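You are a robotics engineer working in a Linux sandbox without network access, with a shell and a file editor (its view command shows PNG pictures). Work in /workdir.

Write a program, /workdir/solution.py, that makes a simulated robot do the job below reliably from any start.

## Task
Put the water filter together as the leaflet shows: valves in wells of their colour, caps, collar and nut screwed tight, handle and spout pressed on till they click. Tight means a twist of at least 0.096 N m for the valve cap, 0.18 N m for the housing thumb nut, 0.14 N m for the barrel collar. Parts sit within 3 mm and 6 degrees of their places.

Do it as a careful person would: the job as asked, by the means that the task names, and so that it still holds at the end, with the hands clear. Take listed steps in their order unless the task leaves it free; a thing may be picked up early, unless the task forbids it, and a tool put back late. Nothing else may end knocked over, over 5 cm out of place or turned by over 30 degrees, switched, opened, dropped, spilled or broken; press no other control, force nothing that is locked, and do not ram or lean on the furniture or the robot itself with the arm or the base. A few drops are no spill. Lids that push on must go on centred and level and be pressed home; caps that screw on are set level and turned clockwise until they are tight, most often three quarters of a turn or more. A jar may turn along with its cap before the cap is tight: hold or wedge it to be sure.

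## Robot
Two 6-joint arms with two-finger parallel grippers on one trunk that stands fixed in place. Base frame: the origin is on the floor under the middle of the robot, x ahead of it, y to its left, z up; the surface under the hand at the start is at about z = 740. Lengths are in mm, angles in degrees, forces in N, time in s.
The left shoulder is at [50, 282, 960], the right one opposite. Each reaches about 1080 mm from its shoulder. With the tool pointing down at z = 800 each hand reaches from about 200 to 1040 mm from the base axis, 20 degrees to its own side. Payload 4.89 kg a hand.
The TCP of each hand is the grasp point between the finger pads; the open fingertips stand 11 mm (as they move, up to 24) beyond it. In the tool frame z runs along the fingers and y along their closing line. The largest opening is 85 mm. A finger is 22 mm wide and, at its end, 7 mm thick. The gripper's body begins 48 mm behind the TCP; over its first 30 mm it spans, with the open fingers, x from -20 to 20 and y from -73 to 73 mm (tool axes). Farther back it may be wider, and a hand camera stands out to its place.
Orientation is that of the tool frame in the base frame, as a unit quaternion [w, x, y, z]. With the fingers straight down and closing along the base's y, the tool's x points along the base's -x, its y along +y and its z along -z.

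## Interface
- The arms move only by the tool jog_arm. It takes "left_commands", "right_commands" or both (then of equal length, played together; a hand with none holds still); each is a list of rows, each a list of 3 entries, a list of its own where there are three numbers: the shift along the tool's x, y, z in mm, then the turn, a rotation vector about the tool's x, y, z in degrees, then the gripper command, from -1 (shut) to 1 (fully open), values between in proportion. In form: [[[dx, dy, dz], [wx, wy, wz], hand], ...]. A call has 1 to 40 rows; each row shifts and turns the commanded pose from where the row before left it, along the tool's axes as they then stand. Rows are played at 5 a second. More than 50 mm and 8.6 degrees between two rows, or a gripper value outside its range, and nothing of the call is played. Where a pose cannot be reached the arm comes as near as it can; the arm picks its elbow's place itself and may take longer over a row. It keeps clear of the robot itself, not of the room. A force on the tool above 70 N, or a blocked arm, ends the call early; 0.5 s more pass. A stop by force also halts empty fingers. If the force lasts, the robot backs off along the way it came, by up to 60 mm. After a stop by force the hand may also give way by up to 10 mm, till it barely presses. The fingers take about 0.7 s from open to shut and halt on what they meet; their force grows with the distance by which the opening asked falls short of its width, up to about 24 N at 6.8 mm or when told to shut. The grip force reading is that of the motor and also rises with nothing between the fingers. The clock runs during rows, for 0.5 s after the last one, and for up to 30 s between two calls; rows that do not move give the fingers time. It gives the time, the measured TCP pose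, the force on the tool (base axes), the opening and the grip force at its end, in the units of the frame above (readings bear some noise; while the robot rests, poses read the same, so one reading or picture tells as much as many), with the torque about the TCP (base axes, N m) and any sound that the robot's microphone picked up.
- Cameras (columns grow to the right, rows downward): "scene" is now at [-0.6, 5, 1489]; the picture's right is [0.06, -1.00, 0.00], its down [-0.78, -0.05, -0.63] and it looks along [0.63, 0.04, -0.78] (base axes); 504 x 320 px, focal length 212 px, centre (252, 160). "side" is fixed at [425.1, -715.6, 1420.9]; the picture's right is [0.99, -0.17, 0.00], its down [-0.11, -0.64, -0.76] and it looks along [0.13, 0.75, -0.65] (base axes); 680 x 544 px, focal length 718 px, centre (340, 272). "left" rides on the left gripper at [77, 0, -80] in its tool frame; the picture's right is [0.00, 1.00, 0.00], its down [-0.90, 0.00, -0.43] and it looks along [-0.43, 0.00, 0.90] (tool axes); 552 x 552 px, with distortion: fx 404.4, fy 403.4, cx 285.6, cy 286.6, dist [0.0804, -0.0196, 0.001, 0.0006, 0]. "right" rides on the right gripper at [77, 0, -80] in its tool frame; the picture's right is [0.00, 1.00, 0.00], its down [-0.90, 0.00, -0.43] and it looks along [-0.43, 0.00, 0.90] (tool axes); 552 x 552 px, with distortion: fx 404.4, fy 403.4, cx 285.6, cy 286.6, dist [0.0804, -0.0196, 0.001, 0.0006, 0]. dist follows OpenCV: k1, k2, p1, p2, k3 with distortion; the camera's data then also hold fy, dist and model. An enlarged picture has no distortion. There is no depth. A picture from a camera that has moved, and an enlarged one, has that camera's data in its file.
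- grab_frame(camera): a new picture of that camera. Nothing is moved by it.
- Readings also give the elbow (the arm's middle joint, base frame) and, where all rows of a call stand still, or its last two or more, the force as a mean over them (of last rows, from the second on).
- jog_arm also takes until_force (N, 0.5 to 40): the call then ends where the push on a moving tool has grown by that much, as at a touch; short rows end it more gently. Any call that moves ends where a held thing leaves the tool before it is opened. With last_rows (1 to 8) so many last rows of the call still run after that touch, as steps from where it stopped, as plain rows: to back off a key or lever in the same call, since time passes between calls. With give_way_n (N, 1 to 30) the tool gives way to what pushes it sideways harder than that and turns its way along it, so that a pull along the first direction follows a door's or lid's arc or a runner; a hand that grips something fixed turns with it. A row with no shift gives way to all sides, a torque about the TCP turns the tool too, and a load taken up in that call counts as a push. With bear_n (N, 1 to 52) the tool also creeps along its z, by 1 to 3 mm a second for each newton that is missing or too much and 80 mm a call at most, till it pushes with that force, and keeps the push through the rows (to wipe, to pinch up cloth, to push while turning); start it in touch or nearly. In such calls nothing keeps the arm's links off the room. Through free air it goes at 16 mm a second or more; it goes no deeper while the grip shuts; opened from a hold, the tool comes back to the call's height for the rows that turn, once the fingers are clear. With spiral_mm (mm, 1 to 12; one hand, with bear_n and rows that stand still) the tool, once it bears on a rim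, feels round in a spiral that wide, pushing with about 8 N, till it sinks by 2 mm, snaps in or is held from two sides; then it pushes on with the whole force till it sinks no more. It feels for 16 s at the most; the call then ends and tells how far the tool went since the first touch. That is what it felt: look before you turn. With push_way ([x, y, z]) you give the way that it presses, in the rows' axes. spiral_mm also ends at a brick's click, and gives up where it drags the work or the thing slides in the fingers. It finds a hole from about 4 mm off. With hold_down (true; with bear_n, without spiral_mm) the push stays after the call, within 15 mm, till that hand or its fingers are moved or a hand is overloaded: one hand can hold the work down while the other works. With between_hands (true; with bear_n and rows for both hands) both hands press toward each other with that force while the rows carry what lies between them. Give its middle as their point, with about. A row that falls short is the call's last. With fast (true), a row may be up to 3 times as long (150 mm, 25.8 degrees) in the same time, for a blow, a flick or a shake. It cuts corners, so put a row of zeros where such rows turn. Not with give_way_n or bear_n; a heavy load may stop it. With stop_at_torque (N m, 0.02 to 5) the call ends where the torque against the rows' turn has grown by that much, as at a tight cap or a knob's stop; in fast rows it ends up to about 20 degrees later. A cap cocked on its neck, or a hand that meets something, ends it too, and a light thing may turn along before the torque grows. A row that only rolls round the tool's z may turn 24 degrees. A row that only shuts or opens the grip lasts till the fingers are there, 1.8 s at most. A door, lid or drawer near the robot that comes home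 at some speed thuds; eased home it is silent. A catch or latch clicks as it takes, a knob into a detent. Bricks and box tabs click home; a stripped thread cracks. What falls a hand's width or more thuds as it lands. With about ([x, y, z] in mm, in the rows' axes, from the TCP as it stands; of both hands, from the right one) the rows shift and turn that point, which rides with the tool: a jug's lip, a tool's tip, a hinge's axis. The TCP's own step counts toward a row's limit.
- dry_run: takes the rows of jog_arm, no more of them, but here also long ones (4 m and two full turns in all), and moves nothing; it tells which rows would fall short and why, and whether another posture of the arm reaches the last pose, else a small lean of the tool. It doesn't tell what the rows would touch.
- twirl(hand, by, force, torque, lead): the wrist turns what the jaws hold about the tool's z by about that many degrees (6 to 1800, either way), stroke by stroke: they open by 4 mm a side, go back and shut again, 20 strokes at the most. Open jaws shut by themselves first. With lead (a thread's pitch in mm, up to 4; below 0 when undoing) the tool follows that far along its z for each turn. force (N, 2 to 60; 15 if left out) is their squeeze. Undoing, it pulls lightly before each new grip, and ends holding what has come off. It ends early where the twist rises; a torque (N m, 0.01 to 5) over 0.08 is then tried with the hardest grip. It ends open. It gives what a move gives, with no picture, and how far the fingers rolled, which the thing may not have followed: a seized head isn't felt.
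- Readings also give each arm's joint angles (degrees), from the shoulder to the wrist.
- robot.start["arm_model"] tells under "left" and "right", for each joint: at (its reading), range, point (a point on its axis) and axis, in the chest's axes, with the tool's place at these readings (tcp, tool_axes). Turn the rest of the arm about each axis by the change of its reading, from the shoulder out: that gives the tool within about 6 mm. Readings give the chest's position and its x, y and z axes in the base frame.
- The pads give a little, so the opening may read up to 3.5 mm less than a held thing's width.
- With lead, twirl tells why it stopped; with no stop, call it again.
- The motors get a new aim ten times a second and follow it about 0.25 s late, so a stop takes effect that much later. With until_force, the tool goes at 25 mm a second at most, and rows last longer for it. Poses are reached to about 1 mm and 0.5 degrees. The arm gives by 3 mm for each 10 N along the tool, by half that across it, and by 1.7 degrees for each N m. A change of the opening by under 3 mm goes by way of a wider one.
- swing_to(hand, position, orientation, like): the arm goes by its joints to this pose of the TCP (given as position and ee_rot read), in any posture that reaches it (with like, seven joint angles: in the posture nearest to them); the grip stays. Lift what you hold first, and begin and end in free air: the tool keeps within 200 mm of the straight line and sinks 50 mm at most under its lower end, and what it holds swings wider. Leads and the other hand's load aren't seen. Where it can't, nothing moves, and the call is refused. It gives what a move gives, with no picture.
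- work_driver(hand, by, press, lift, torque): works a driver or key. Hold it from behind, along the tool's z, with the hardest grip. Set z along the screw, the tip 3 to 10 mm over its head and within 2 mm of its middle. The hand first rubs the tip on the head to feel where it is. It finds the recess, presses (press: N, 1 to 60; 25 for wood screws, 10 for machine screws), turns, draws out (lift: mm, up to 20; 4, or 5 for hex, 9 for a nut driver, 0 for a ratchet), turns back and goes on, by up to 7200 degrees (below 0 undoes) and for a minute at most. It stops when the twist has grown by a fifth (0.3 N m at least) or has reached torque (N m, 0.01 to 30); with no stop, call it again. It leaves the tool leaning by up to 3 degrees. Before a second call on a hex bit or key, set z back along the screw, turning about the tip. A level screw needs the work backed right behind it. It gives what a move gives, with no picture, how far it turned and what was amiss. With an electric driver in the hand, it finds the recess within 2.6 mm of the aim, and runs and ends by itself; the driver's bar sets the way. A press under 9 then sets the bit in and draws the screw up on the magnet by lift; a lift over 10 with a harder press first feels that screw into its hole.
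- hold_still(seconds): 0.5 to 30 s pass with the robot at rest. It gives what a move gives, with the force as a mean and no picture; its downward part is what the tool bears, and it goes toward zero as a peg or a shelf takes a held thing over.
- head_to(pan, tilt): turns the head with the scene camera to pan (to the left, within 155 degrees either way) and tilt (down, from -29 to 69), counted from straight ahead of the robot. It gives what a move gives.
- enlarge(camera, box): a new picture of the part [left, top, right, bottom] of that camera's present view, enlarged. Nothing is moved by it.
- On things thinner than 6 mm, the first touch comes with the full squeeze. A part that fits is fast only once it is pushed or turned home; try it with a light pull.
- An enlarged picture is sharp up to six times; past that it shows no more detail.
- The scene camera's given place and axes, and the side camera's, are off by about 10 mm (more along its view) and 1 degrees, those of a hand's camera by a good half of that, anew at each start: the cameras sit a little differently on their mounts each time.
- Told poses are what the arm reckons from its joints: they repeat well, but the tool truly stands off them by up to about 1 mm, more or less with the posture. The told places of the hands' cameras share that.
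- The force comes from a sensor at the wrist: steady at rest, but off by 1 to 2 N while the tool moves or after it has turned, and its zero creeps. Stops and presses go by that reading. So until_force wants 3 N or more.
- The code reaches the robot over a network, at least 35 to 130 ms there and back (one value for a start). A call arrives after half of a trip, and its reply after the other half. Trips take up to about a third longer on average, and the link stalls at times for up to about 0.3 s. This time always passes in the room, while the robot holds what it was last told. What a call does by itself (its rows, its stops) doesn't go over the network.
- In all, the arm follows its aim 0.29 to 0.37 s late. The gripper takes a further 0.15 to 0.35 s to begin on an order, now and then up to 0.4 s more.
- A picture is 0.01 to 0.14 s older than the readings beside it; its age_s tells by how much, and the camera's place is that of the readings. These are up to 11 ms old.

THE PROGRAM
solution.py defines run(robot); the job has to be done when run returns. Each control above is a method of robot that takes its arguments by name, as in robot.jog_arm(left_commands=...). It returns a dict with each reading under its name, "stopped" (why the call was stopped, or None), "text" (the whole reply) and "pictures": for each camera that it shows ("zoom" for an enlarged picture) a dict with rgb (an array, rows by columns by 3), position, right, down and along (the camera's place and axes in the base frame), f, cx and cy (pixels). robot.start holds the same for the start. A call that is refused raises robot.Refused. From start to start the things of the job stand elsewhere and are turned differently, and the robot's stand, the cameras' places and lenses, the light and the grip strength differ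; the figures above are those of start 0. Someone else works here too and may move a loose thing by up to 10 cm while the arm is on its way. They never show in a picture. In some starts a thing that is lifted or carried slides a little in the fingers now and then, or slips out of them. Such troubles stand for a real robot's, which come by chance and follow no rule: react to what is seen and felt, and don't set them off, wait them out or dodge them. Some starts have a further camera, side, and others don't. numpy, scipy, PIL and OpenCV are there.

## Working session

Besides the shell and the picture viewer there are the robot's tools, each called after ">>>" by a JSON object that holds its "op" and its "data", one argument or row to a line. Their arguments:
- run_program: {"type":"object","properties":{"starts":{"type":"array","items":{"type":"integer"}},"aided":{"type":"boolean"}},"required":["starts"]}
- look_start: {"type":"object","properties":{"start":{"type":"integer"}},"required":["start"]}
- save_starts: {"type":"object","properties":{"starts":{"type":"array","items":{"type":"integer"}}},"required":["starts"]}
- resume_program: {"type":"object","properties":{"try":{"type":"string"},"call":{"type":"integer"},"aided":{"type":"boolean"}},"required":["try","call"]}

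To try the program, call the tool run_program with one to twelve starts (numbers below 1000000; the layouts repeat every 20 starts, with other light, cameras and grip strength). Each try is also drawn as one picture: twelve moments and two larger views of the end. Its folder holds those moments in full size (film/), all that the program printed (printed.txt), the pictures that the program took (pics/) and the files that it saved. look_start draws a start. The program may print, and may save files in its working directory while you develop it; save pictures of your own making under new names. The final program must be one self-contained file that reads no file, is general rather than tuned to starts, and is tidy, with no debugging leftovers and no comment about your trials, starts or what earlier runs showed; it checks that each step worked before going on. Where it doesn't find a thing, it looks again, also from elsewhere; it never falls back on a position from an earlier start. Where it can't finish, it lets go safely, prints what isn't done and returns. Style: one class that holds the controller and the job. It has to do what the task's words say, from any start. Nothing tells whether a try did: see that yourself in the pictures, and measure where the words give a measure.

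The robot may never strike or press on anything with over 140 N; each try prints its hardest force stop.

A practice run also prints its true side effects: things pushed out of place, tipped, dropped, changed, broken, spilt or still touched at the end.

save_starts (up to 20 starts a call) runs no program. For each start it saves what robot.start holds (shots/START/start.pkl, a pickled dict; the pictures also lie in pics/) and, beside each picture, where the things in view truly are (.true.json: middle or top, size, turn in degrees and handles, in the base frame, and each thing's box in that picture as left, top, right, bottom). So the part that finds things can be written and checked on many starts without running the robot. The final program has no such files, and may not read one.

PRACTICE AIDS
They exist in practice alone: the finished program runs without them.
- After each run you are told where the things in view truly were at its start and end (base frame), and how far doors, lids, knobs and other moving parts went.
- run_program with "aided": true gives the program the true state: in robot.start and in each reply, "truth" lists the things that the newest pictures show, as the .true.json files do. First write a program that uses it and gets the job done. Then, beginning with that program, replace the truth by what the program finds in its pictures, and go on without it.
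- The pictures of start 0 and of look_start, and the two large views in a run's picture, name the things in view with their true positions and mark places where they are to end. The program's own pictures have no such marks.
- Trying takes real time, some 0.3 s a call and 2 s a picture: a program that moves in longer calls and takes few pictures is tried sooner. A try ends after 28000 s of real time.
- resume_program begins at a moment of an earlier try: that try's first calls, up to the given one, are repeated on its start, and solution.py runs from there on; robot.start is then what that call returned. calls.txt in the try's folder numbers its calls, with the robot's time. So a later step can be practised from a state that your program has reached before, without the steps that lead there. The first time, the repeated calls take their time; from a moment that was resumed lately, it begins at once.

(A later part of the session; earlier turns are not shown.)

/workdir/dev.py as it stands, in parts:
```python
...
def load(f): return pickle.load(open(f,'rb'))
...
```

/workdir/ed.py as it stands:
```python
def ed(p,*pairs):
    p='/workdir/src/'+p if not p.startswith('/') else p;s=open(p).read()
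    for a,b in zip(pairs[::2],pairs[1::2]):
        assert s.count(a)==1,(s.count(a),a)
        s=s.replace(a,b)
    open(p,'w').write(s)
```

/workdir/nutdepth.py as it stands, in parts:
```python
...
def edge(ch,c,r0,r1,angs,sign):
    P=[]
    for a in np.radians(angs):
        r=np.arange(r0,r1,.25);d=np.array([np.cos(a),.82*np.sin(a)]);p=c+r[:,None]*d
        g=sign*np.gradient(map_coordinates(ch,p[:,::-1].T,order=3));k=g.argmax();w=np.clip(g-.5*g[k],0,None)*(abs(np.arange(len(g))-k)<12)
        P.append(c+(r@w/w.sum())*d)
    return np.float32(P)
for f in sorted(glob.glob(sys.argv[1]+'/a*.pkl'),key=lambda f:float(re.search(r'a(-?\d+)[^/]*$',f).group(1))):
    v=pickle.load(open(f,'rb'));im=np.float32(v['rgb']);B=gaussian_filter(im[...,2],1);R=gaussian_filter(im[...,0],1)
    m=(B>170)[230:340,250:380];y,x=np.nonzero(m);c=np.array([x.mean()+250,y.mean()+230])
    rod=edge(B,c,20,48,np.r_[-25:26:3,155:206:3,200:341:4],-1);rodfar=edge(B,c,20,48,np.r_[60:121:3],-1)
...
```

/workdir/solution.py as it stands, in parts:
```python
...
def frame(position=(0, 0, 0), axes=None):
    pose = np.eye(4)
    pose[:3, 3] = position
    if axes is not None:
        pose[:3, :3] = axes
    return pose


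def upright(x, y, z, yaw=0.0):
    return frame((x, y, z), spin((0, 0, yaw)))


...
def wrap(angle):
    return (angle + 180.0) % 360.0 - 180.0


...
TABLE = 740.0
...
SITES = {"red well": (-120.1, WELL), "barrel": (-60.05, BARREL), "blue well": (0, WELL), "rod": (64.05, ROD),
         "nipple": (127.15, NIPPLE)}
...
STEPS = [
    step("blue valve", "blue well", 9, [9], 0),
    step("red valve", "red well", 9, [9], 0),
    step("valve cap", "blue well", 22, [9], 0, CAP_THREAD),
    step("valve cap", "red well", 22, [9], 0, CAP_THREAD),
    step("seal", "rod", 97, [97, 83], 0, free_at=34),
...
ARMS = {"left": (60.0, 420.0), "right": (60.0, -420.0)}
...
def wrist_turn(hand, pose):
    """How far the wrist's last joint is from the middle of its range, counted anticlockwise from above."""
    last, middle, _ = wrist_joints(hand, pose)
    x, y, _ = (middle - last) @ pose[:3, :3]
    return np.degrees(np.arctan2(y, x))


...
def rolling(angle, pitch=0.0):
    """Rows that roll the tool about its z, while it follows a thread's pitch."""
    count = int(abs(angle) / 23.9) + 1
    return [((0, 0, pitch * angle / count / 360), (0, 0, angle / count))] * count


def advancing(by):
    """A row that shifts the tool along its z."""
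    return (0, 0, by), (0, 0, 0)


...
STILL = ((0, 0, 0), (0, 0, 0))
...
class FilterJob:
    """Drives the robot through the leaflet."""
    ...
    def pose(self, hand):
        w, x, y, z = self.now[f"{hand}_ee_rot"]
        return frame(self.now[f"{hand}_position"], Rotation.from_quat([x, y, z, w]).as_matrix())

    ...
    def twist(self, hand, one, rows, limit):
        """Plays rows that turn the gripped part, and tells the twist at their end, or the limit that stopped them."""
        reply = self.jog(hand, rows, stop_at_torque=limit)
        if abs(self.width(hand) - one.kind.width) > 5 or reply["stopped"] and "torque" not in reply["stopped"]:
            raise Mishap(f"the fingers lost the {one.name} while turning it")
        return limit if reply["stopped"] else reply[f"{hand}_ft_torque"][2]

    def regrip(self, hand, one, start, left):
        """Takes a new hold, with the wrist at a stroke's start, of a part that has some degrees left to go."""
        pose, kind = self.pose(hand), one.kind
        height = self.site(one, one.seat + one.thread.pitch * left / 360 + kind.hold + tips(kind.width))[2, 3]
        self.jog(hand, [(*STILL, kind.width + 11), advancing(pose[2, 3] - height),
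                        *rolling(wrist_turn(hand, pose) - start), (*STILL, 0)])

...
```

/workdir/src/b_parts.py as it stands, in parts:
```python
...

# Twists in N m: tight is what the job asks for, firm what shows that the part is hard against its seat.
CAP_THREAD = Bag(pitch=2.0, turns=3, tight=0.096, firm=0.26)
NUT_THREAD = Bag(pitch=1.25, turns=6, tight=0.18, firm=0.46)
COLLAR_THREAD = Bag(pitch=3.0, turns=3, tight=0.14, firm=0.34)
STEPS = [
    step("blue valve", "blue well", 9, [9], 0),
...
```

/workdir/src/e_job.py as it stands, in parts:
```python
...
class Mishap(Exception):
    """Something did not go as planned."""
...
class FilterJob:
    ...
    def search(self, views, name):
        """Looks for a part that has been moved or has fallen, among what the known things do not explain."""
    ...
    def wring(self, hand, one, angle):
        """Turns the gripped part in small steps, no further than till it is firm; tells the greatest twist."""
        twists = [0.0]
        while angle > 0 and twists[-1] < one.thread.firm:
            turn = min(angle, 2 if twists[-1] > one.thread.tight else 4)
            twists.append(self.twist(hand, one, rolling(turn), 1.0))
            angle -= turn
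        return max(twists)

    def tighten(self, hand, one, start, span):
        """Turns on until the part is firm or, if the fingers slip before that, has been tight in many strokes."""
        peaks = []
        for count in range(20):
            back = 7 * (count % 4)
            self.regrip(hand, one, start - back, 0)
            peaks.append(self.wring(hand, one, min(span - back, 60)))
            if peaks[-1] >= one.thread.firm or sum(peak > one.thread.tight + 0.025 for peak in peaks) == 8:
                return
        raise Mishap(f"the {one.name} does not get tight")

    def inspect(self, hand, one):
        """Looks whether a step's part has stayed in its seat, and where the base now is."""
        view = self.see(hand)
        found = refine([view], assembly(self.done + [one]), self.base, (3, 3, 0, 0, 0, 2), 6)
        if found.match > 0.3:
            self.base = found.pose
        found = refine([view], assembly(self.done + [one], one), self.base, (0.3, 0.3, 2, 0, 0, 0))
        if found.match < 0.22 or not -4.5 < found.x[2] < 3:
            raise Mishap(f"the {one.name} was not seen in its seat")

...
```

>>> {"op": "resume_program", "data": {
  "try": "029_start215",
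  "call": 1,
  "aided": true
}}

```text
start 215: the program crashed; ended at 3 s after 4 calls; force stops 0; side effects: none; picture: runs/033_start215/film.png
truly, at the start (base frame, mm): filter base middle [607.0, -25.0, 801.0], turned -90.0 degrees; red valve middle [414.0, 83.0, 751.0], turned 125.0 degrees; blue valve middle [490.0, -54.0, 751.0], turned 56.0 degrees; seal middle [466.0, -111.0, 760.0], turned -88.0 degrees; seal middle [469.0, -181.0, 760.0], turned -88.0 degrees; carbon core middle [598.0, 165.0, 775.0], turned -33.0 degrees; ceramic element middle [700.0, -100.0, 775.0], turned -96.0 degrees; filter housing middle [552.0, -250.0, 782.0], turned -76.0 degrees; piston middle [667.0, 218.0, 806.0], turned -73.0 degrees; valve cap middle [703.0, 67.0, 753.0], turned 129.0 degrees; valve cap middle [467.0, 227.0, 753.0], turned -151.0 degrees; housing thumb nut middle [659.0, -236.0, 747.0], turned 100.0 degrees; barrel collar middle [490.0, 162.0, 748.0], turned -171.0 degrees; pump handle middle [485.0, 82.0, 756.0], turned -179.0 degrees; spout middle [415.0, -294.0, 771.0], turned -7.0 degrees; piston stand middle [667.0, 218.0, 752.0], turned -73.0 degrees
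truly, at the end (base frame, mm): filter base middle [607.0, -25.0, 801.0], turned -90.0 degrees; red valve middle [414.0, 83.0, 751.0], turned 125.0 degrees; blue valve middle [490.0, -54.0, 751.0], turned 56.0 degrees; seal middle [466.0, -111.0, 760.0], turned -88.0 degrees; seal middle [469.0, -181.0, 760.0], turned -88.0 degrees; carbon core middle [598.0, 165.0, 775.0], turned -33.0 degrees; ceramic element middle [700.0, -100.0, 775.0], turned -96.0 degrees; filter housing middle [552.0, -250.0, 782.0], turned -76.0 degrees; piston middle [667.0, 218.0, 806.0], turned -73.0 degrees; valve cap middle [703.0, 67.0, 753.0], turned 129.0 degrees; valve cap middle [467.0, 227.0, 753.0], turned -151.0 degrees; housing thumb nut middle [659.0, -236.0, 747.0], turned 100.0 degrees; barrel collar middle [490.0, 162.0, 748.0], turned -171.0 degrees; pump handle middle [485.0, 82.0, 756.0], turned -179.0 degrees; spout middle [415.0, -294.0, 771.0], turned -7.0 degrees; piston stand middle [667.0, 218.0, 752.0], turned -73.0 degrees
Traceback (most recent call last):
  File "solution.py", line 927, in call
    reply = getattr(self.robot, name)(**arguments)
Refused: row 2 steps farther than a row can; nothing moved

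The above exception was the direct cause of the following exception:

Traceback (most recent call last):
  File "solution.py", line 1692, in run
    s.tighten(h,one,150,300);pic()
    ~~~~~~~~~^^^^^^^^^^^^^^^
  File "solution.py", line 1521, in tighten
    self.regrip(hand, one, start - back, 0)
    ~~~~~~~~~~~^^^^^^^^^^^^^^^^^^^^^^^^^^^^
  File "solution.py", line 1488, in regrip
    self.jog(hand, [(*STILL, kind.width + 11), advancing(pose[2, 3] - height),
    ~~~~~~~~^^^^^^^^^^^^^^^^^^^^^^^^^^^^^^^^^^^^^^^^^^^^^^^^^^^^^^^^^^^^^^^^^^
  File "solution.py", line 948, in jog
    reply = self.call("jog_arm", **{f"{hand}_commands": commands[first:first + 40]}, **options)
  File "solution.py", line 929, in call
    raise Mishap(f"{name} was refused: {refusal}") from refusal
<run_path>.Mishap: jog_arm was refused: row 2 steps farther than a row can; nothing moved
```

```bash
cd /workdir && python - <<'E'
import pickle,numpy as np,cv2
ims=[]
for a in ('-119_','-30_','0_','32_','68_','100_c'):
    for k in (0,1):
        v=pickle.load(open(f'runs/032_start215/a{a}{k}.pkl','rb'))
        ims.append(cv2.resize(np.uint8(v['rgb'])[220:380,235:395],(200,200)))
cv2.imwrite('v/nuts2.png',np.vstack([np.hstack(ims[i::2]) for i in (0,1)])[...,::-1])
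E
sed -i 's/m=(B>170)\[230:340,250:380\]/m=B[255:330,270:365];m=m>.7*m.max()/; s/x.mean()+250,y.mean()+230/x.mean()+270,y.mean()+255/' nutdepth.py; python nutdepth.py runs/032_start215 2>&1 | grep 0.pkl
```

```text
a-119_0.pkl [ 0.44 14.97] [ 81.54 101.92] [54.42 70.59] far gap 27.59 near gap 79.27
a-60_0.pkl [ 0.51 13.97] [ 81.82 101.92] [55.9  70.31] far gap 26.23 near gap 79.44
a-30_0.pkl [ 0.45 13.3 ] [ 81.74 101.69] [56.22 69.93] far gap 25.50 near gap 79.00
a0_0.pkl [ 0.39 12.53] [ 81.87 101.72] [56.25 70.09] far gap 24.81 near gap 78.30
a32_0.pkl [ 0.31 11.88] [ 81.87 101.62] [56.16 70.12] far gap 24.27 near gap 77.69
a55_0.pkl [ 0.31 11.31] [ 82.01 101.3 ] [56.48 69.86] far gap 23.68 near gap 77.37
a68_0.pkl [ 0.27 10.94] [ 81.71 100.77] [56.23 69.54] far gap 23.32 near gap 76.80
a80_0.pkl [ 0.28 10.94] [ 81.35 100.9 ] [56.12 69.61] far gap 23.19 near gap 76.57
a89_0.pkl [ 0.33 10.72] [ 81.89 101.04] [56.51 69.63] far gap 23.08 near gap 76.80
a99_0.pkl [ 0.4  10.65] [ 81.33 100.66] [56.12 69.39] far gap 22.93 near gap 76.30
a100_b0.pkl [ 0.12 10.68] [ 82.14 101.53] [56.67 70.06] far gap 23.09 near gap 76.99
a100_c0.pkl [ 0.25 10.85] [ 82.65 102.43] [57.11 70.71] far gap 23.29 near gap 77.62
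```

View /workdir/v/nuts2.png

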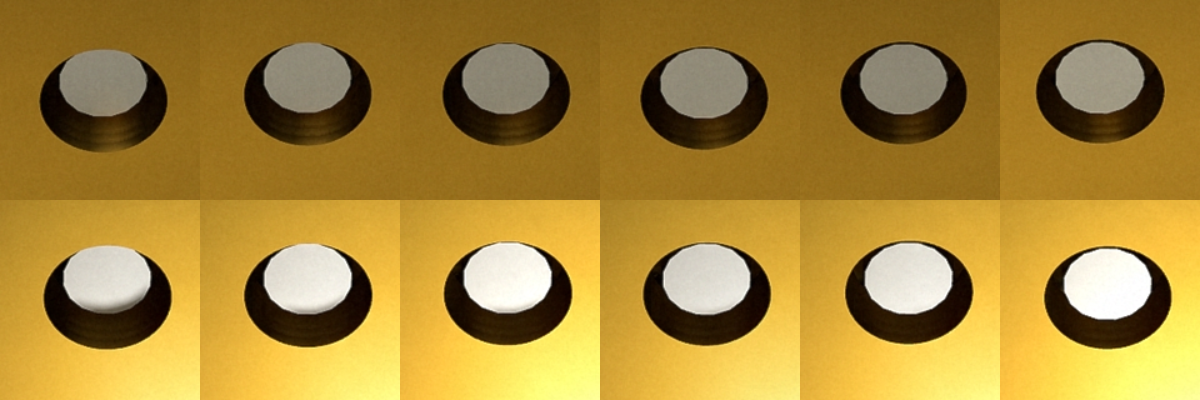

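```bash
cd /workdir && for r in 027 029 032 026; do ls runs/${r}_start215/pics | wc -l; ls runs/${r}_start215/pics | tail -4; done; cat runs/027_start215/pics/$(ls runs/027_start215/pics | grep json | tail -1) | head -c 600; sed -n '/^def P(/,$p' runs/027_start215/solution.py
```

```text
216
328_right.json
328_right.png
330_right.json
330_right.png
114
231_right.json
231_right.png
233_right.json
233_right.png
286
755_right.json
755_right.png
760_right.json
760_right.png
216
601_right.json
601_right.png
603_right.json
603_right.png
{"position": [683.1, -98.7, 960.3], "right": [-0.0356, -0.9994, -0.0025], "down": [-0.9036, 0.031, 0.4273], "along": [-0.427, 0.0174, -0.9041], "f": 404.4, "cx": 285.6, "cy": 286.6, "fy": 403.4, "dist": [0.0804, -0.0196, 0.001, 0.0006, 0], "model": "radial", "age_s": 0.045}def P(*a,**k): print(*a,file=open('p.txt','a'),**k)
def run(robot):
    robot.start['pictures']={x:robot.grab_frame(camera=x)['pictures'][x] for x in ARMS};s=FilterJob(robot)
    s.h=h=min(ARMS,key=lambda h:s.pose(h)[2,3]);p=s.pose(h)
    one=STEPS[9]
    def yaw(): return ' | '.join(f"{x['name'][-4:]} {x['yaw']:.0f} {x['foot_top_z'][0]:.0f} {x['centre'][2]:.0f} {x['foot_top_z'][1]:.0f} t{x['tilt']}" for x in robot.grab_frame(camera=h)['truth'] if x['name'] in (one.name,'filter housing'))
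    s.base=upright(p[0,3],p[1,3],TABLE,-90)@frame((-SITES[one.site][0],0,0));s.opening[h]=41
    P('capture',yaw())
    left=2160;start,span=150,300
    while left>370:
        s.jog(h,s.wind_back(h,one,start,left)+[(*STILL,0)])
        s.stroke(h,one,min(span,left-40),23.9,.6);left-=start-wrist_turn(h,s.pose(h));P(round(left),yaw())
    for n,a in ((15,20),(12,10),(20,5),(20,5)):
        s.jog(h,s.wind_back(h,one,start,left)+[(*STILL,0)])
        for i in range(n):
            r=s.jog(h,[((0,0,0),(0,0,a)),((0,0,a/360*1.25),(0,0,0)),STILL],stop_at_torque=1.0);left-=a
            P(round(left),r[h+'_ft_torque'][2],r[h+'_force'][2],r[h+'_position'][2],yaw(),s.sounds)
    P('undo')
    s.jog(h,s.wind_back(h,one,0,0)+[(*STILL,0)])
    for i in range(32):
        r=s.jog(h,[((0,0,0),(0,0,-5)),STILL,STILL],stop_at_torque=1.0)
        P(r[h+'_ft_torque'][2],r[h+'_force'][2],r[h+'_position'][2],yaw(),s.sounds)
```

```bash
cd /workdir && cat > nd2.py <<'E'
import numpy as np,cv2,glob,sys,re
src=open('nutdepth.py').read();exec(src[:src.index('for f in sorted')])
for r in ('026','027'):
    L=[l for l in open(f'runs/{r}_start215/p.txt') if 'nut' in l]
    F=sorted(glob.glob(f'runs/{r}_start215/pics/*_right.png'))[-len(L):]
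    out=[]
    for l,f in zip(L,F):
        im=np.float32(cv2.imread(f))[...,::-1][140:230,240:330];im=cv2.resize(im,None,fx=3.4,fy=3.4,interpolation=cv2.INTER_CUBIC)
        B,R=im[...,2],im[...,0];m=B[90:220,90:220];m=m>.75*m.max();y,x=np.nonzero(m);c=np.array([x.mean()+90,y.mean()+90])
        rodfar=edge(B,c,20,48,np.r_[60:121:3],-1);holefar=edge(R-B,c+(0,14),38,62,np.r_[60:121:3],1)
        out.append(f"{l.split()[0]}/{re.search(r'nut (\S+)',l).group(1)}:{holefar[:,1].mean()-rodfar[:,1].mean():.1f}")
    print(r,*out[6:])
    cv2.imwrite(f'v/n{r}.png',im[...,::-1])
E
python nd2.py 2>/dev/null
```

```text
026 360/170:27.0 340/150:nan 320/130:20.9 300/110:17.2 280/90:25.0 260/70:26.1 240/50:25.1 220/30:34.9 200/10:nan 180/-10:nan 160/-30:27.7 140/-50:20.4 120/-70:25.5 100/-90:22.0 80/-110:22.9 60/-130:25.9 50/-140:nan 40/-150:26.7 30/-160:16.4 20/-170:20.2 10/180:22.8 0/170:19.3 -10/160:23.5 -20/150:24.6 -30/140:21.5 -40/130:28.8 -50/127:22.8 -60/124:27.4 -65/119:nan -70/115:nan -75/110:36.1 -80/106:28.0 -85/102:nan -90/98:22.5 -95/97:23.0 -100/96:26.8 -105/96:23.5 -110/96:21.6 -115/96:16.0 -120/95:nan -125/95:22.0 -130/94:24.9 -135/93:24.3 -140/93:24.7 -145/93:23.2 -150/93:22.2 -155/92:26.1 -160/91:28.3 -165/91:nan -170/90:28.3 -175/90:nan -180/89:32.0 -185/89:nan -190/89:21.4 -195/89:26.3 -200/88:21.7 -205/87:21.2 -210/87:21.3 -215/87:nan -220/87:21.2 -225/87:nan -230/86:nan -235/86:28.2 -240/85:21.6 -245/85:nan -250/85:25.2 -255/85:27.7 -260/85:26.6 -0.28/85:nan -0.07/86:nan -0.08/86:27.6 0.01/86:23.5 -0.17/87:23.9 -0.41/87:26.5 -0.32/88:21.9 -0.13/89:28.8 -0.16/90:26.2 -0.11/90:24.4 -0.07/90:nan -0.36/91:24.6 -0.32/94:33.9 -0.32/99:nan -0.27/104:23.7 -0.2/109:nan -0.19/114:nan -0.13/119:21.9 -0.13/124:23.8 -0.13/129:24.6 -0.1/134:25.6 -0.11/139:30.3 -0.05/144:24.2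 -0.13/149:24.4 -0.08/154:22.2 -0.07/159:24.6 -0.07/164:29.1 -0.08/169:22.6 -0.08/175:26.1 -0.07/179:28.6 -0.04/-176:26.2 -0.07/-170:26.8
027 360/65:26.6 340/45:29.4 320/25:27.3 300/5:22.4 280/-15:26.7 260/-35:25.3 240/-55:28.0 220/-75:22.8 200/-95:26.3 180/-115:30.2 160/-135:30.0 140/-155:25.2 120/-175:24.3 100/165:25.3 80/145:22.3 60/125:29.0 50/115:28.3 40/105:31.5 30/95:23.2 20/85:27.2 10/75:26.5 0/70:31.2 -10/70:31.2 -20/70:28.6 -30/70:28.9 -40/70:25.4 -50/70:22.5 -60/69:27.4 -65/70:29.2 -70/70:29.5 -75/70:28.9 -80/70:27.4 -85/70:27.8 -90/69:23.6 -95/69:27.5 -100/70:22.6 -105/70:27.3 -110/70:22.9 -115/69:27.2 -120/69:26.0 -125/69:27.9 -130/69:28.7 -135/70:24.5 -140/70:23.6 -145/69:24.0 -150/69:25.8 -155/69:27.6 -160/69:28.2 -165/69:31.5 -170/69:21.4 -175/69:25.8 -180/69:23.6 -185/69:20.4 -190/69:26.6 -195/69:31.4 -200/69:23.0 -205/69:25.5 -210/69:23.5 -215/69:24.7 -220/69:29.4 -225/69:27.8 -230/69:25.6 -235/69:28.1 -240/69:29.7 -245/69:27.5 -250/69:24.6 -255/69:21.9 -260/69:27.8 -0.17/70:22.8 -0.21/73:27.9 -0.18/78:32.5 -0.13/84:30.7 -0.12/89:29.2 -0.04/93:28.1 -0.01/99:28.2 -0.03/104:26.5 -0.03/109:24.2 -0.01/114:28.3 -0.02/119:25.8 -0.03/124:24.8 -0.01/129:27.5 -0.02/134:31.6 -0.02/139:26.6 -0.03/144:26.5 -0.01/149:28.8 -0.01/153:28.5 -0.02/159:22.7 -0.02/164:22.3 -0.02/169:29.8 -0.03/174:19.4 -0.02/178:29.0 -0.01/-176:25.2 -0.02/-171:28.1 -0.03/-166:24.8 -0.02/-162:29.8 -0.03/-156:28.7 -0.03/-151:23.7 -0.02/-146:26.0 -0.04/-141:25.0 -0.03/-136:27.9
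```

```bash
cd /workdir && python - <<'E'
import cv2,glob,numpy as np
rows=[]
for r in ('026','027'):
    L=[l for l in open(f'runs/{r}_start215/p.txt') if 'nut' in l]
    F=sorted(glob.glob(f'runs/{r}_start215/pics/*_right.png'))[-len(L):]
    rows.append(np.hstack([cv2.resize(cv2.imread(F[i])[315:435,228:348],None,fx=2.5,fy=2.5,interpolation=cv2.INTER_CUBIC) for i in (0,6,27,60)]))
cv2.imwrite('v/n2.png',np.vstack(rows))
E
sed -i 's/\[140:230,240:330\]/[326:416,248:338]/' nd2.py; python nd2.py 2>/dev/null | cut -c1-1000
```

```text
026 360/170:31.6 340/150:32.5 320/130:32.2 300/110:31.6 280/90:30.9 260/70:30.9 240/50:30.6 220/30:27.1 200/10:28.9 180/-10:28.9 160/-30:28.5 140/-50:27.1 120/-70:26.6 100/-90:26.3 80/-110:25.1 60/-130:25.2 50/-140:24.5 40/-150:24.6 30/-160:24.5 20/-170:24.2 10/180:23.9 0/170:23.8 -10/160:23.6 -20/150:23.8 -30/140:23.2 -40/130:23.2 -50/127:23.4 -60/124:22.9 -65/119:21.6 -70/115:21.5 -75/110:21.8 -80/106:21.6 -85/102:22.4 -90/98:22.0 -95/97:22.3 -100/96:22.0 -105/96:21.9 -110/96:21.9 -115/96:22.3 -120/95:22.8 -125/95:22.0 -130/94:22.2 -135/93:22.1 -140/93:22.1 -145/93:22.6 -150/93:23.1 -155/92:22.9 -160/91:22.9 -165/91:21.3 -170/90:21.7 -175/90:22.2 -180/89:21.9 -185/89:21.8 -190/89:21.5 -195/89:21.9 -200/88:22.5 -205/87:22.7 -210/87:22.8 -215/87:22.2 -220/87:22.7 -225/87:22.1 -230/86:22.1 -235/86:22.2 -240/85:21.7 -245/85:22.3 -250/85:22.7 -255/85:22.4 -260/85:23.4 -0.28/85:22.3 -0.07/86:22.5 -0.08/86:22.2 0.01/86:22.6 -0.17/87:22.0 -0.41/87:22.0 -0.32/88:22.5 -0.13/89:22.7 -0.16/90:22
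027 360/65:32.4 340/45:32.2 320/25:31.6 300/5:31.4 280/-15:31.3 260/-35:31.4 240/-55:30.7 220/-75:29.9 200/-95:28.9 180/-115:28.8 160/-135:27.9 140/-155:27.6 120/-175:27.0 100/165:25.9 80/145:25.3 60/125:24.6 50/115:24.5 40/105:24.7 30/95:25.3 20/85:24.5 10/75:24.2 0/70:24.5 -10/70:24.1 -20/70:24.3 -30/70:24.4 -40/70:24.8 -50/70:24.8 -60/69:25.2 -65/70:22.9 -70/70:23.4 -75/70:23.4 -80/70:23.6 -85/70:23.5 -90/69:23.6 -95/69:23.3 -100/70:23.6 -105/70:23.5 -110/70:23.5 -115/69:24.0 -120/69:23.9 -125/69:24.3 -130/69:24.2 -135/70:24.2 -140/70:24.1 -145/69:24.6 -150/69:24.6 -155/69:24.2 -160/69:24.1 -165/69:22.3 -170/69:23.1 -175/69:23.1 -180/69:23.3 -185/69:23.1 -190/69:23.3 -195/69:23.2 -200/69:23.3 -205/69:23.7 -210/69:23.9 -215/69:24.0 -220/69:23.9 -225/69:23.7 -230/69:23.9 -235/69:24.0 -240/69:24.8 -245/69:24.7 -250/69:24.6 -255/69:25.0 -260/69:24.2 -0.17/70:23.4 -0.21/73:23.7 -0.18/78:24.7 -0.13/84:24.6 -0.12/89:24.1 -0.04/93:24.4 -0.01/99:24.0 -0.03/104:24.4 -0.03/109:24.4 -0.01/114:2
```

View /workdir/v/n2.png

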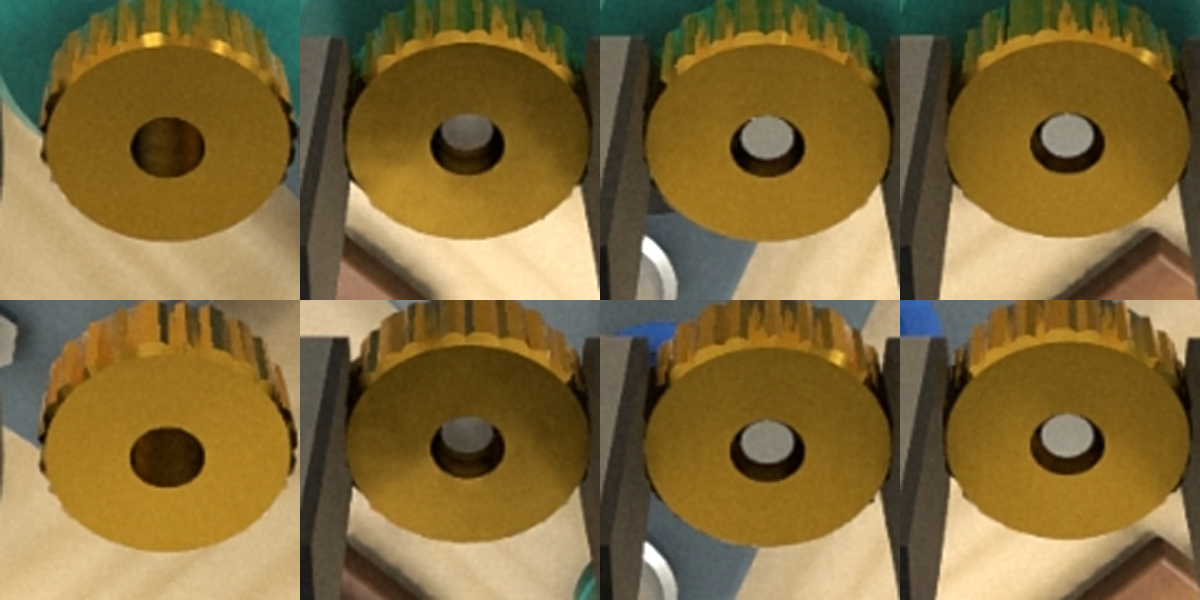

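```bash
cd /workdir && cat > z_nut.py <<'E'

def P(*a,**k): print(*a,file=open('p.txt','a'),**k)
def run(robot):
    robot.start['pictures']={x:robot.grab_frame(camera=x)['pictures'][x] for x in ARMS};s=FilterJob(robot)
    s.h=h=min(ARMS,key=lambda h:s.pose(h)[2,3]);p=s.pose(h)
    one=STEPS[9]
    def yaw():
        t={x['name']:x for x in robot.grab_frame(camera=h)['truth']};b=t['filter base']
        return np.array([t[one.name]['yaw']-b['yaw'],t['filter housing']['yaw']-b['yaw'],b['yaw']])
    s.base=upright(p[0,3],p[1,3],TABLE,-90)@frame((-SITES[one.site][0],0,0));s.opening[h]=41
    y0=yaw()
    Y=lambda:wrap(y0-yaw())
    left=2160;start,span=160,320
    while left>50:
        s.regrip(h,one,start,left)
        s.twist(h,one,[advancing(2.5),*rolling(min(span,left-40),1.25),STILL,advancing(-2.5)],.6);left-=start-wrist_turn(h,s.pose(h))
    t0=s.now['time_s'];peak=0;t=0
    for k in range(16):
        s.regrip(h,one,start-7*(k%4),0);a=60;ts=[]
        while a>0:
            turn=min(a,1 if t>max(.18,.75*peak) else 4);t=s.twist(h,one,rolling(turn),1.);a-=turn;ts.append(round(100*t));peak=max(peak,t)
        P(k,round(s.now['time_s']-t0),Y(),max(ts),*(ts if k%4==1 else []),s.sounds)
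E
cat src/*.py z_dev.py z_nut.py > solution.py
```

```text
(no output)
```

>>> {"op": "resume_program", "data": {
  "try": "019_start209",
  "call": 301,
  "aided": true
}}

```text
start 209: the program ran to its end; ended at 1037 s after 387 calls; force stops 0; side effects: pump nut is still touched; picture: runs/034_start209/film.png
truly, at the start (base frame, mm): filter base middle [514.0, -44.0, 801.0], turned -92.0 degrees; red valve middle [415.0, 92.0, 751.0], turned -47.0 degrees; blue valve middle [633.0, -250.0, 751.0], turned -159.0 degrees; seal middle [356.0, -160.0, 760.0], turned -67.0 degrees; seal middle [383.0, -224.0, 760.0], turned -67.0 degrees; carbon core middle [438.0, -90.0, 775.0], turned -26.0 degrees; ceramic element middle [629.0, -175.0, 775.0], turned -157.0 degrees; filter housing middle [653.0, 6.0, 782.0], turned 163.0 degrees; piston middle [448.0, 225.0, 806.0], turned -92.0 degrees; valve cap middle [363.0, 48.0, 753.0], turned 17.0 degrees; valve cap middle [432.0, 142.0, 753.0], turned 105.0 degrees; housing thumb nut middle [478.0, -298.0, 747.0], turned 165.0 degrees; barrel collar middle [363.0, 298.0, 748.0], turned 176.0 degrees; pump handle middle [619.0, -83.0, 756.0], turned -169.0 degrees; spout middle [353.0, 118.0, 771.0], turned 180.0 degrees; piston stand middle [448.0, 225.0, 752.0], turned -92.0 degrees
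truly, at the end (base frame, mm): filter base middle [513.0, -46.0, 802.0], turned -92.0 degrees; red valve middle [517.0, 67.0, 777.0], turned -40.0 degrees; blue valve middle [513.0, -53.0, 777.0], turned -92.0 degrees; seal middle [511.0, -117.0, 843.0], turned -72.0 degrees; seal middle [511.0, -117.0, 768.0], turned 7.0 degrees; carbon core middle [510.0, -117.0, 806.0], turned -7.0 degrees; ceramic element middle [510.0, -117.0, 806.0], turned -136.0 degrees; filter housing middle [511.0, -117.0, 808.0], turned -165.0 degrees; piston middle [448.0, 225.0, 806.0], turned -92.0 degrees; valve cap middle [513.0, -53.0, 780.0], turned 85.0 degrees; valve cap middle [517.0, 67.0, 780.0], turned 23.0 degrees; housing thumb nut middle [510.0, -117.0, 857.0], turned 125.0 degrees; barrel collar middle [363.0, 298.0, 748.0], turned 176.0 degrees; pump handle middle [619.0, -83.0, 756.0], turned -169.0 degrees; spout middle [353.0, 118.0, 771.0], turned 180.0 degrees; spout block middle [375.0, -50.0, 751.0], turned -90.0 degrees
```

>>> {"op": "resume_program", "data": {
  "try": "019_start215",
  "call": 327,
  "aided": true
}}

```text
start 215: the program ran to its end; ended at 1095 s after 413 calls; force stops 0; side effects: pump nut is still touched; picture: runs/035_start215/film.png
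truly, at the start (base frame, mm): filter base middle [607.0, -25.0, 801.0], turned -90.0 degrees; red valve middle [414.0, 83.0, 751.0], turned 125.0 degrees; blue valve middle [490.0, -54.0, 751.0], turned 56.0 degrees; seal middle [466.0, -111.0, 760.0], turned -88.0 degrees; seal middle [469.0, -181.0, 760.0], turned -88.0 degrees; carbon core middle [598.0, 165.0, 775.0], turned -33.0 degrees; ceramic element middle [700.0, -100.0, 775.0], turned -96.0 degrees; filter housing middle [552.0, -250.0, 782.0], turned -76.0 degrees; piston middle [667.0, 218.0, 806.0], turned -73.0 degrees; valve cap middle [703.0, 67.0, 753.0], turned 129.0 degrees; valve cap middle [467.0, 227.0, 753.0], turned -151.0 degrees; housing thumb nut middle [659.0, -236.0, 747.0], turned 100.0 degrees; barrel collar middle [490.0, 162.0, 748.0], turned -171.0 degrees; pump handle middle [485.0, 82.0, 756.0], turned -179.0 degrees; spout middle [415.0, -294.0, 771.0], turned -7.0 degrees; piston stand middle [667.0, 218.0, 752.0], turned -73.0 degrees
truly, at the end (base frame, mm): filter base middle [607.0, -26.0, 802.0], turned -91.0 degrees; filter housing middle [605.0, -97.0, 808.0], turned -80.0 degrees; piston middle [667.0, 218.0, 806.0], turned -73.0 degrees; valve cap middle [608.0, 87.0, 780.0], turned 98.0 degrees; valve cap middle [606.0, -33.0, 780.0], turned 18.0 degrees; housing thumb nut middle [605.0, -97.0, 857.0], turned 47.0 degrees; barrel collar middle [490.0, 162.0, 748.0], turned -171.0 degrees; pump handle middle [485.0, 82.0, 756.0], turned -179.0 degrees; spout middle [415.0, -294.0, 771.0], turned -7.0 degrees; seal rest middle [468.0, -146.0, 753.0], turned -88.0 degrees; spout block middle [475.0, 0.0, 751.0], turned -90.0 degrees; leaflet middle [926.0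, 32.0, 873.0], turned -90.0 degrees; piston stand middle [667.0, 218.0, 752.0], turned -73.0 degrees
```

```bash
cd /workdir; cat runs/034*/p.txt runs/035*/p.txt
```

```text
0 19 [8. 2. 0.] 14 []
1 47 [48.  9.  0.] 26 7 5 14 15 15 15 18 20 15 17 25 21 21 20 23 21 23 26 16 23 23 24 26 22 23 17 20 []
2 72 [55. 14.  0.] 31 []
3 95 [61. 17.  0.] 34 []
4 118 [65. 20.  0.] 34 []
5 137 [68. 22.  0.] 32 8 7 24 27 20 21 19 17 9 4 18 32 25 24 19 15 15 []
6 161 [72. 25.  0.] 34 []
7 185 [75. 27.  0.] 33 []
8 205 [77. 28.  0.] 29 []
9 230 [80. 30.  0.] 32 25 17 16 10 3 17 29 28 30 26 27 27 25 19 18 11 5 6 27 32 32 27 30 26 []
10 252 [81. 31.  0.] 32 []
11 275 [83. 32.  0.] 31 []
12 300 [85. 33.  0.] 33 []
13 321 [86. 34.  0.] 32 32 32 19 23 19 16 10 1 18 31 32 31 25 21 18 15 7 -1 10 []
14 343 [87. 35.  0.] 34 []
15 366 [88. 36.  0.] 33 []
0 18 [17.  2.  0.] 17 []
1 56 [69. 18.  0.] 47 16 17 19 18 20 22 18 29 21 26 24 23 32 27 25 25 32 29 34 29 34 32 31 40 30 42 32 38 38 40 38 40 41 41 41 47 46 47 47 []
2 83 [81. 25.  0.] 61 []
3 102 [85. 28.  0.] 48 []
4 124 [90. 31.  1.] 58 []
5 149 [96. 35.  1.] 61 39 28 22 11 21 45 47 47 46 50 46 40 37 27 20 2 26 54 53 53 61 58 55 49 []
6 173 [100.  38.   1.] 57 []
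7 200 [105.  41.   1.] 59 []
8 225 [108.  43.   1.] 63 []
9 246 [110.  45.   1.] 61 12 41 60 61 52 48 47 39 31 24 10 18 43 60 46 44 35 25 17 []
10 267 [112.  46.   1.] 61 []
11 286 [114.  47.   1.] 60 []
12 311 [116.  48.   1.] 62 []
13 332 [118.  50.   1.] 63 24 12 18 45 63 47 45 36 24 17 6 31 54 59 52 50 48 46 39 36 []
14 356 [120.  51.   1.] 62 []
15 378 [121.  52.   1.] 63 []
```

```bash
cd /workdir && python - <<'E'
from ed import ed
s=open('src/e_job.py').read()
a=s.index("    def tighten(self, hand, one, start, span):");b=s.index("    def inspect(self, hand, one):")
new='''    def tighten(self, hand, one, start, span):
        """Turns on until the part is firm; fingers that slip before that make the more strokes the weaker they are."""
        peaks = []
        for count in range(18):
            back = 7 * (count % 4)
            self.regrip(hand, one, start - back, 0)
            peaks.append(self.wring(hand, one, min(span - back, 60)))
            if peaks[-1] >= one.thread.firm or sum(max(peak - one.thread.tight, 0) for peak in peaks) > 2:
                break
        if max(peaks[-2:]) < one.thread.tight + 0.03:
            raise Mishap(f"the {one.name} does not get tight")

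'''
open('src/e_job.py','w').write(s[:a]+new+s[b:])
ed('e_job.py','min(angle, 2 if twists[-1]','min(angle, one.thread.nudge if twists[-1]')
ed('b_parts.py','''# Twists in N m: tight is what the job asks for, firm what shows that the part is hard against its seat.
CAP_THREAD = Bag(pitch=2.0, turns=3, tight=0.096, firm=0.26)
NUT_THREAD = Bag(pitch=1.25, turns=6, tight=0.18, firm=0.46)
COLLAR_THREAD = Bag(pitch=3.0, turns=3, tight=0.14, firm=0.34)
''','''# Tight is the twist (N m) that the job asks for; from there a part is turned by nudges (degrees) until it is firm.
CAP_THREAD = Bag(pitch=2.0, turns=3, tight=0.096, nudge=1, firm=0.26)
NUT_THREAD = Bag(pitch=1.25, turns=6, tight=0.18, nudge=2, firm=0.65)
COLLAR_THREAD = Bag(pitch=3.0, turns=3, tight=0.14, nudge=1, firm=0.34)
''')
E
./build.sh z_dev.py; sed -n 268,330p src/e_job.py; cat story.sh; ./story.sh 031_start222 | cut -c1-220 | head -60
```

```text
reached first move
    def make_out(self, views, kind, pose):
        """The best fit of a loose part in close views of where it is thought to be."""
        views = [self.unexplained(view) for view in views]
        if not views:
            return best_of([])
        best = best_of([judge(views, kind, pose), *find_strayed(views, kind, self.chart, self.base)])
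        if best.match < SURE + 0.1:
            place = meeting_place(views, kind, self.chart, self.base, carry(pose, kind.shape.middle))
            best = best_of([best, find_propped(views, kind, place)])
        return Bag(match=best.match, pose=right_way_round(views, kind, best).pose)

    def examine(self, name, pose):
        return self.make_out(self.surround(carry(pose, bulk(KINDS[name], margin=25))), KINDS[name], pose)

    def look_on_site(self, one):
        """Lists a step's part if it sits anywhere between the top of its site and its seat, or leans there."""
        kind, fits = one.kind, []
        views = self.surround(np.vstack([carry(self.site(one, level), bulk(kind, margin=15))
                                         for level in (one.seat, one.top)]))
        for level in np.arange(one.seat, one.top + 3, 3) if views else []:
            body = Bag(**{**vars(kind.shape), "hiders": [
                (x - SITES[one.site][0], [(r, z - DECK - level) for r, z in profile])
                for x, profile in assembly(self.done).lathes]})
            fits.append(judge(views, kind, self.site(one, level), (1.5, 1.5, 2, 3, 3, 3), 3, body))
        if best_of(fits).match < SURE:
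            loose = self.make_out(views, kind, self.site(one, (one.seat + one.top) / 2))
            fits += [loose] * int(loose.match > SURE)
        self.note(one.name, best_of(fits))

    def search(self, views, name):
        """Looks for a part that has been moved or has fallen, among what the known things do not explain."""
        kind, places, fits = KINDS[name], [], []
        for found in find_strayed([self.unexplained(view) for view in views], kind, self.chart, self.base):
            middle = carry(found.pose, kind.shape.middle)
            if found.match < 0.2 or len(fits) == 3 or best_of(fits).match > SURE:
                break
            if all(gap(middle, place) > 30 for place in places):
                places.append(middle)
                fits.append(self.examine(name, found.pose))
        self.note(name, best_of(fits))

    def survey(self, one, shift):
        """Finds the base and all parts that are still loose; a part in a hand is put down on the way."""
        views = self.sweep(shift)
        self.find_base(views)
        for hand in ("right", "left"):
            if hand not in self.calibrated:
                self.calibrate(hand)
        for view in views:
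            view.pose = view.tool @ self.mount[view.hand]
        first, self.chart = self.chart is None, chart_table(views)
        if first:
            self.take_stock(views)
        else:
            self.keep_unmoved(views)
        for hand in ARMS:
            if self.held[hand]:
                self.set_aside(hand)
        if one.name in self.missing():
            self.look_on_site(one)
        for name in self.missing():
            self.search(views, name)

#!/bin/sh
for r in "$@"; do echo "#### $r"; grep -E "=====|MISHAP|DROP|plan |examine|TRUTH|middle|on site|cpu|leant|Error|RESULT" runs/$r/log.txt | sed 's/^stock.*missing/missing/' | cut -c1-150; done
#### 031_start222
===== blue valve blue well
missing [] cpu 40
plan left blue valve [433.  261.2 740. ] tilt 0 aim -103 head 0 cost 7.1 open 29 lean 0 w 13
MISHAP the blue valve slipped out of the fingers
on site? no
examine blue valve [524.3  -9.5 745.3] tilt 90 aim -22 head 161
examined True [524.6  -9.7 744.9] tilt 89 aim -22 head -23 m 0.79
missing [] cpu 26
plan right blue valve [524.6  -9.7 746.4] tilt 89 aim -22 head -23 cost 16.1 open 29 lean 51 w 12.9
plan right blue valve [ 659.9 -263.4  740. ] tilt 0 aim -107 head -120 cost 6.8 open 29 lean 0 w 13
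===== red valve red well
plan left red valve [393.5 414.9 740. ] tilt 0 aim -123 head 0 cost 6.3 open 29 lean 0 w 13
===== valve cap blue well
plan left valve cap [488.7 202.5 740. ] tilt 0 aim -84 head 0 cost 7.0 open 47 lean 0 w 31
===== valve cap red well
plan left valve cap [594.5 183.6 740. ] tilt 0 aim -67 head 0 cost 6.5 open 47 lean 0 w 31
===== seal rod
plan right seal [397.7 -51.1 757.8] tilt 0 aim -82 head 0 cost 6.6 open 58 lean 0 w 42
===== carbon core rod
plan right carbon core [ 516.1 -260.6  740. ] tilt 0 aim -69 head 0 cost 6.4 open 38 lean 0 w 22
===== ceramic element rod
plan right ceramic element [ 509.  -169.8  740. ] tilt 0 aim -160 head -0 cost 6.4 open 58 lean 0 w 42
===== seal rod
plan right seal [ 421.5 -116.9  757.8] tilt 0 aim -101 head 0 cost 6.4 open 58 lean 0 w 42
===== filter housing rod
plan right filter housing [ 381.2 -346.9  740. ] tilt 0 aim -18 head -0 cost 6.4 open 68 lean 0 w 52
===== housing thumb nut rod
plan right housing thumb nut [ 428.4 -206.8  740. ] tilt 0 aim -105 head 0 cost 6.6 open 46 lean 0 w 30
===== piston barrel
plan left piston [703.6 171.8 750. ] tilt 0 aim 34 head 0 cost 6.9 open 28 lean 0 w 12
===== barrel collar barrel
plan left barrel collar [412.9 319.7 740. ] tilt 0 aim 133 head 0 cost 6.6 open 65 lean 0 w 49
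===== pump handle barrel
plan left pump handle [639.5 260.3 740. ] tilt 0 aim 61 head -0 cost 6.6 open 58 lean 0 w 42
===== spout nipple
plan right spout [ 407.7 -279.6  740. ] tilt 0 aim -96 head 41 cost 6.6 open 39 lean 0 w 23
MISHAP the spout slipped out of the fingers
on site? no
examine spout [ 488.5 -154.8  750.6] tilt 90 aim -69 head 21
examined True [ 488.2 -154.8  749.2] tilt 91 aim -71 head 19 m 0.71
missing [] cpu 80
plan right spout [ 488.2 -154.8  749.2] tilt 91 aim -71 head 19 cost 10.4 open 39 lean 41 w 23.0
plan right spout [392.4 200.1 740. ] tilt 0 aim -141 head -100 cost 7.1 open 39 lean 0 w 23
```

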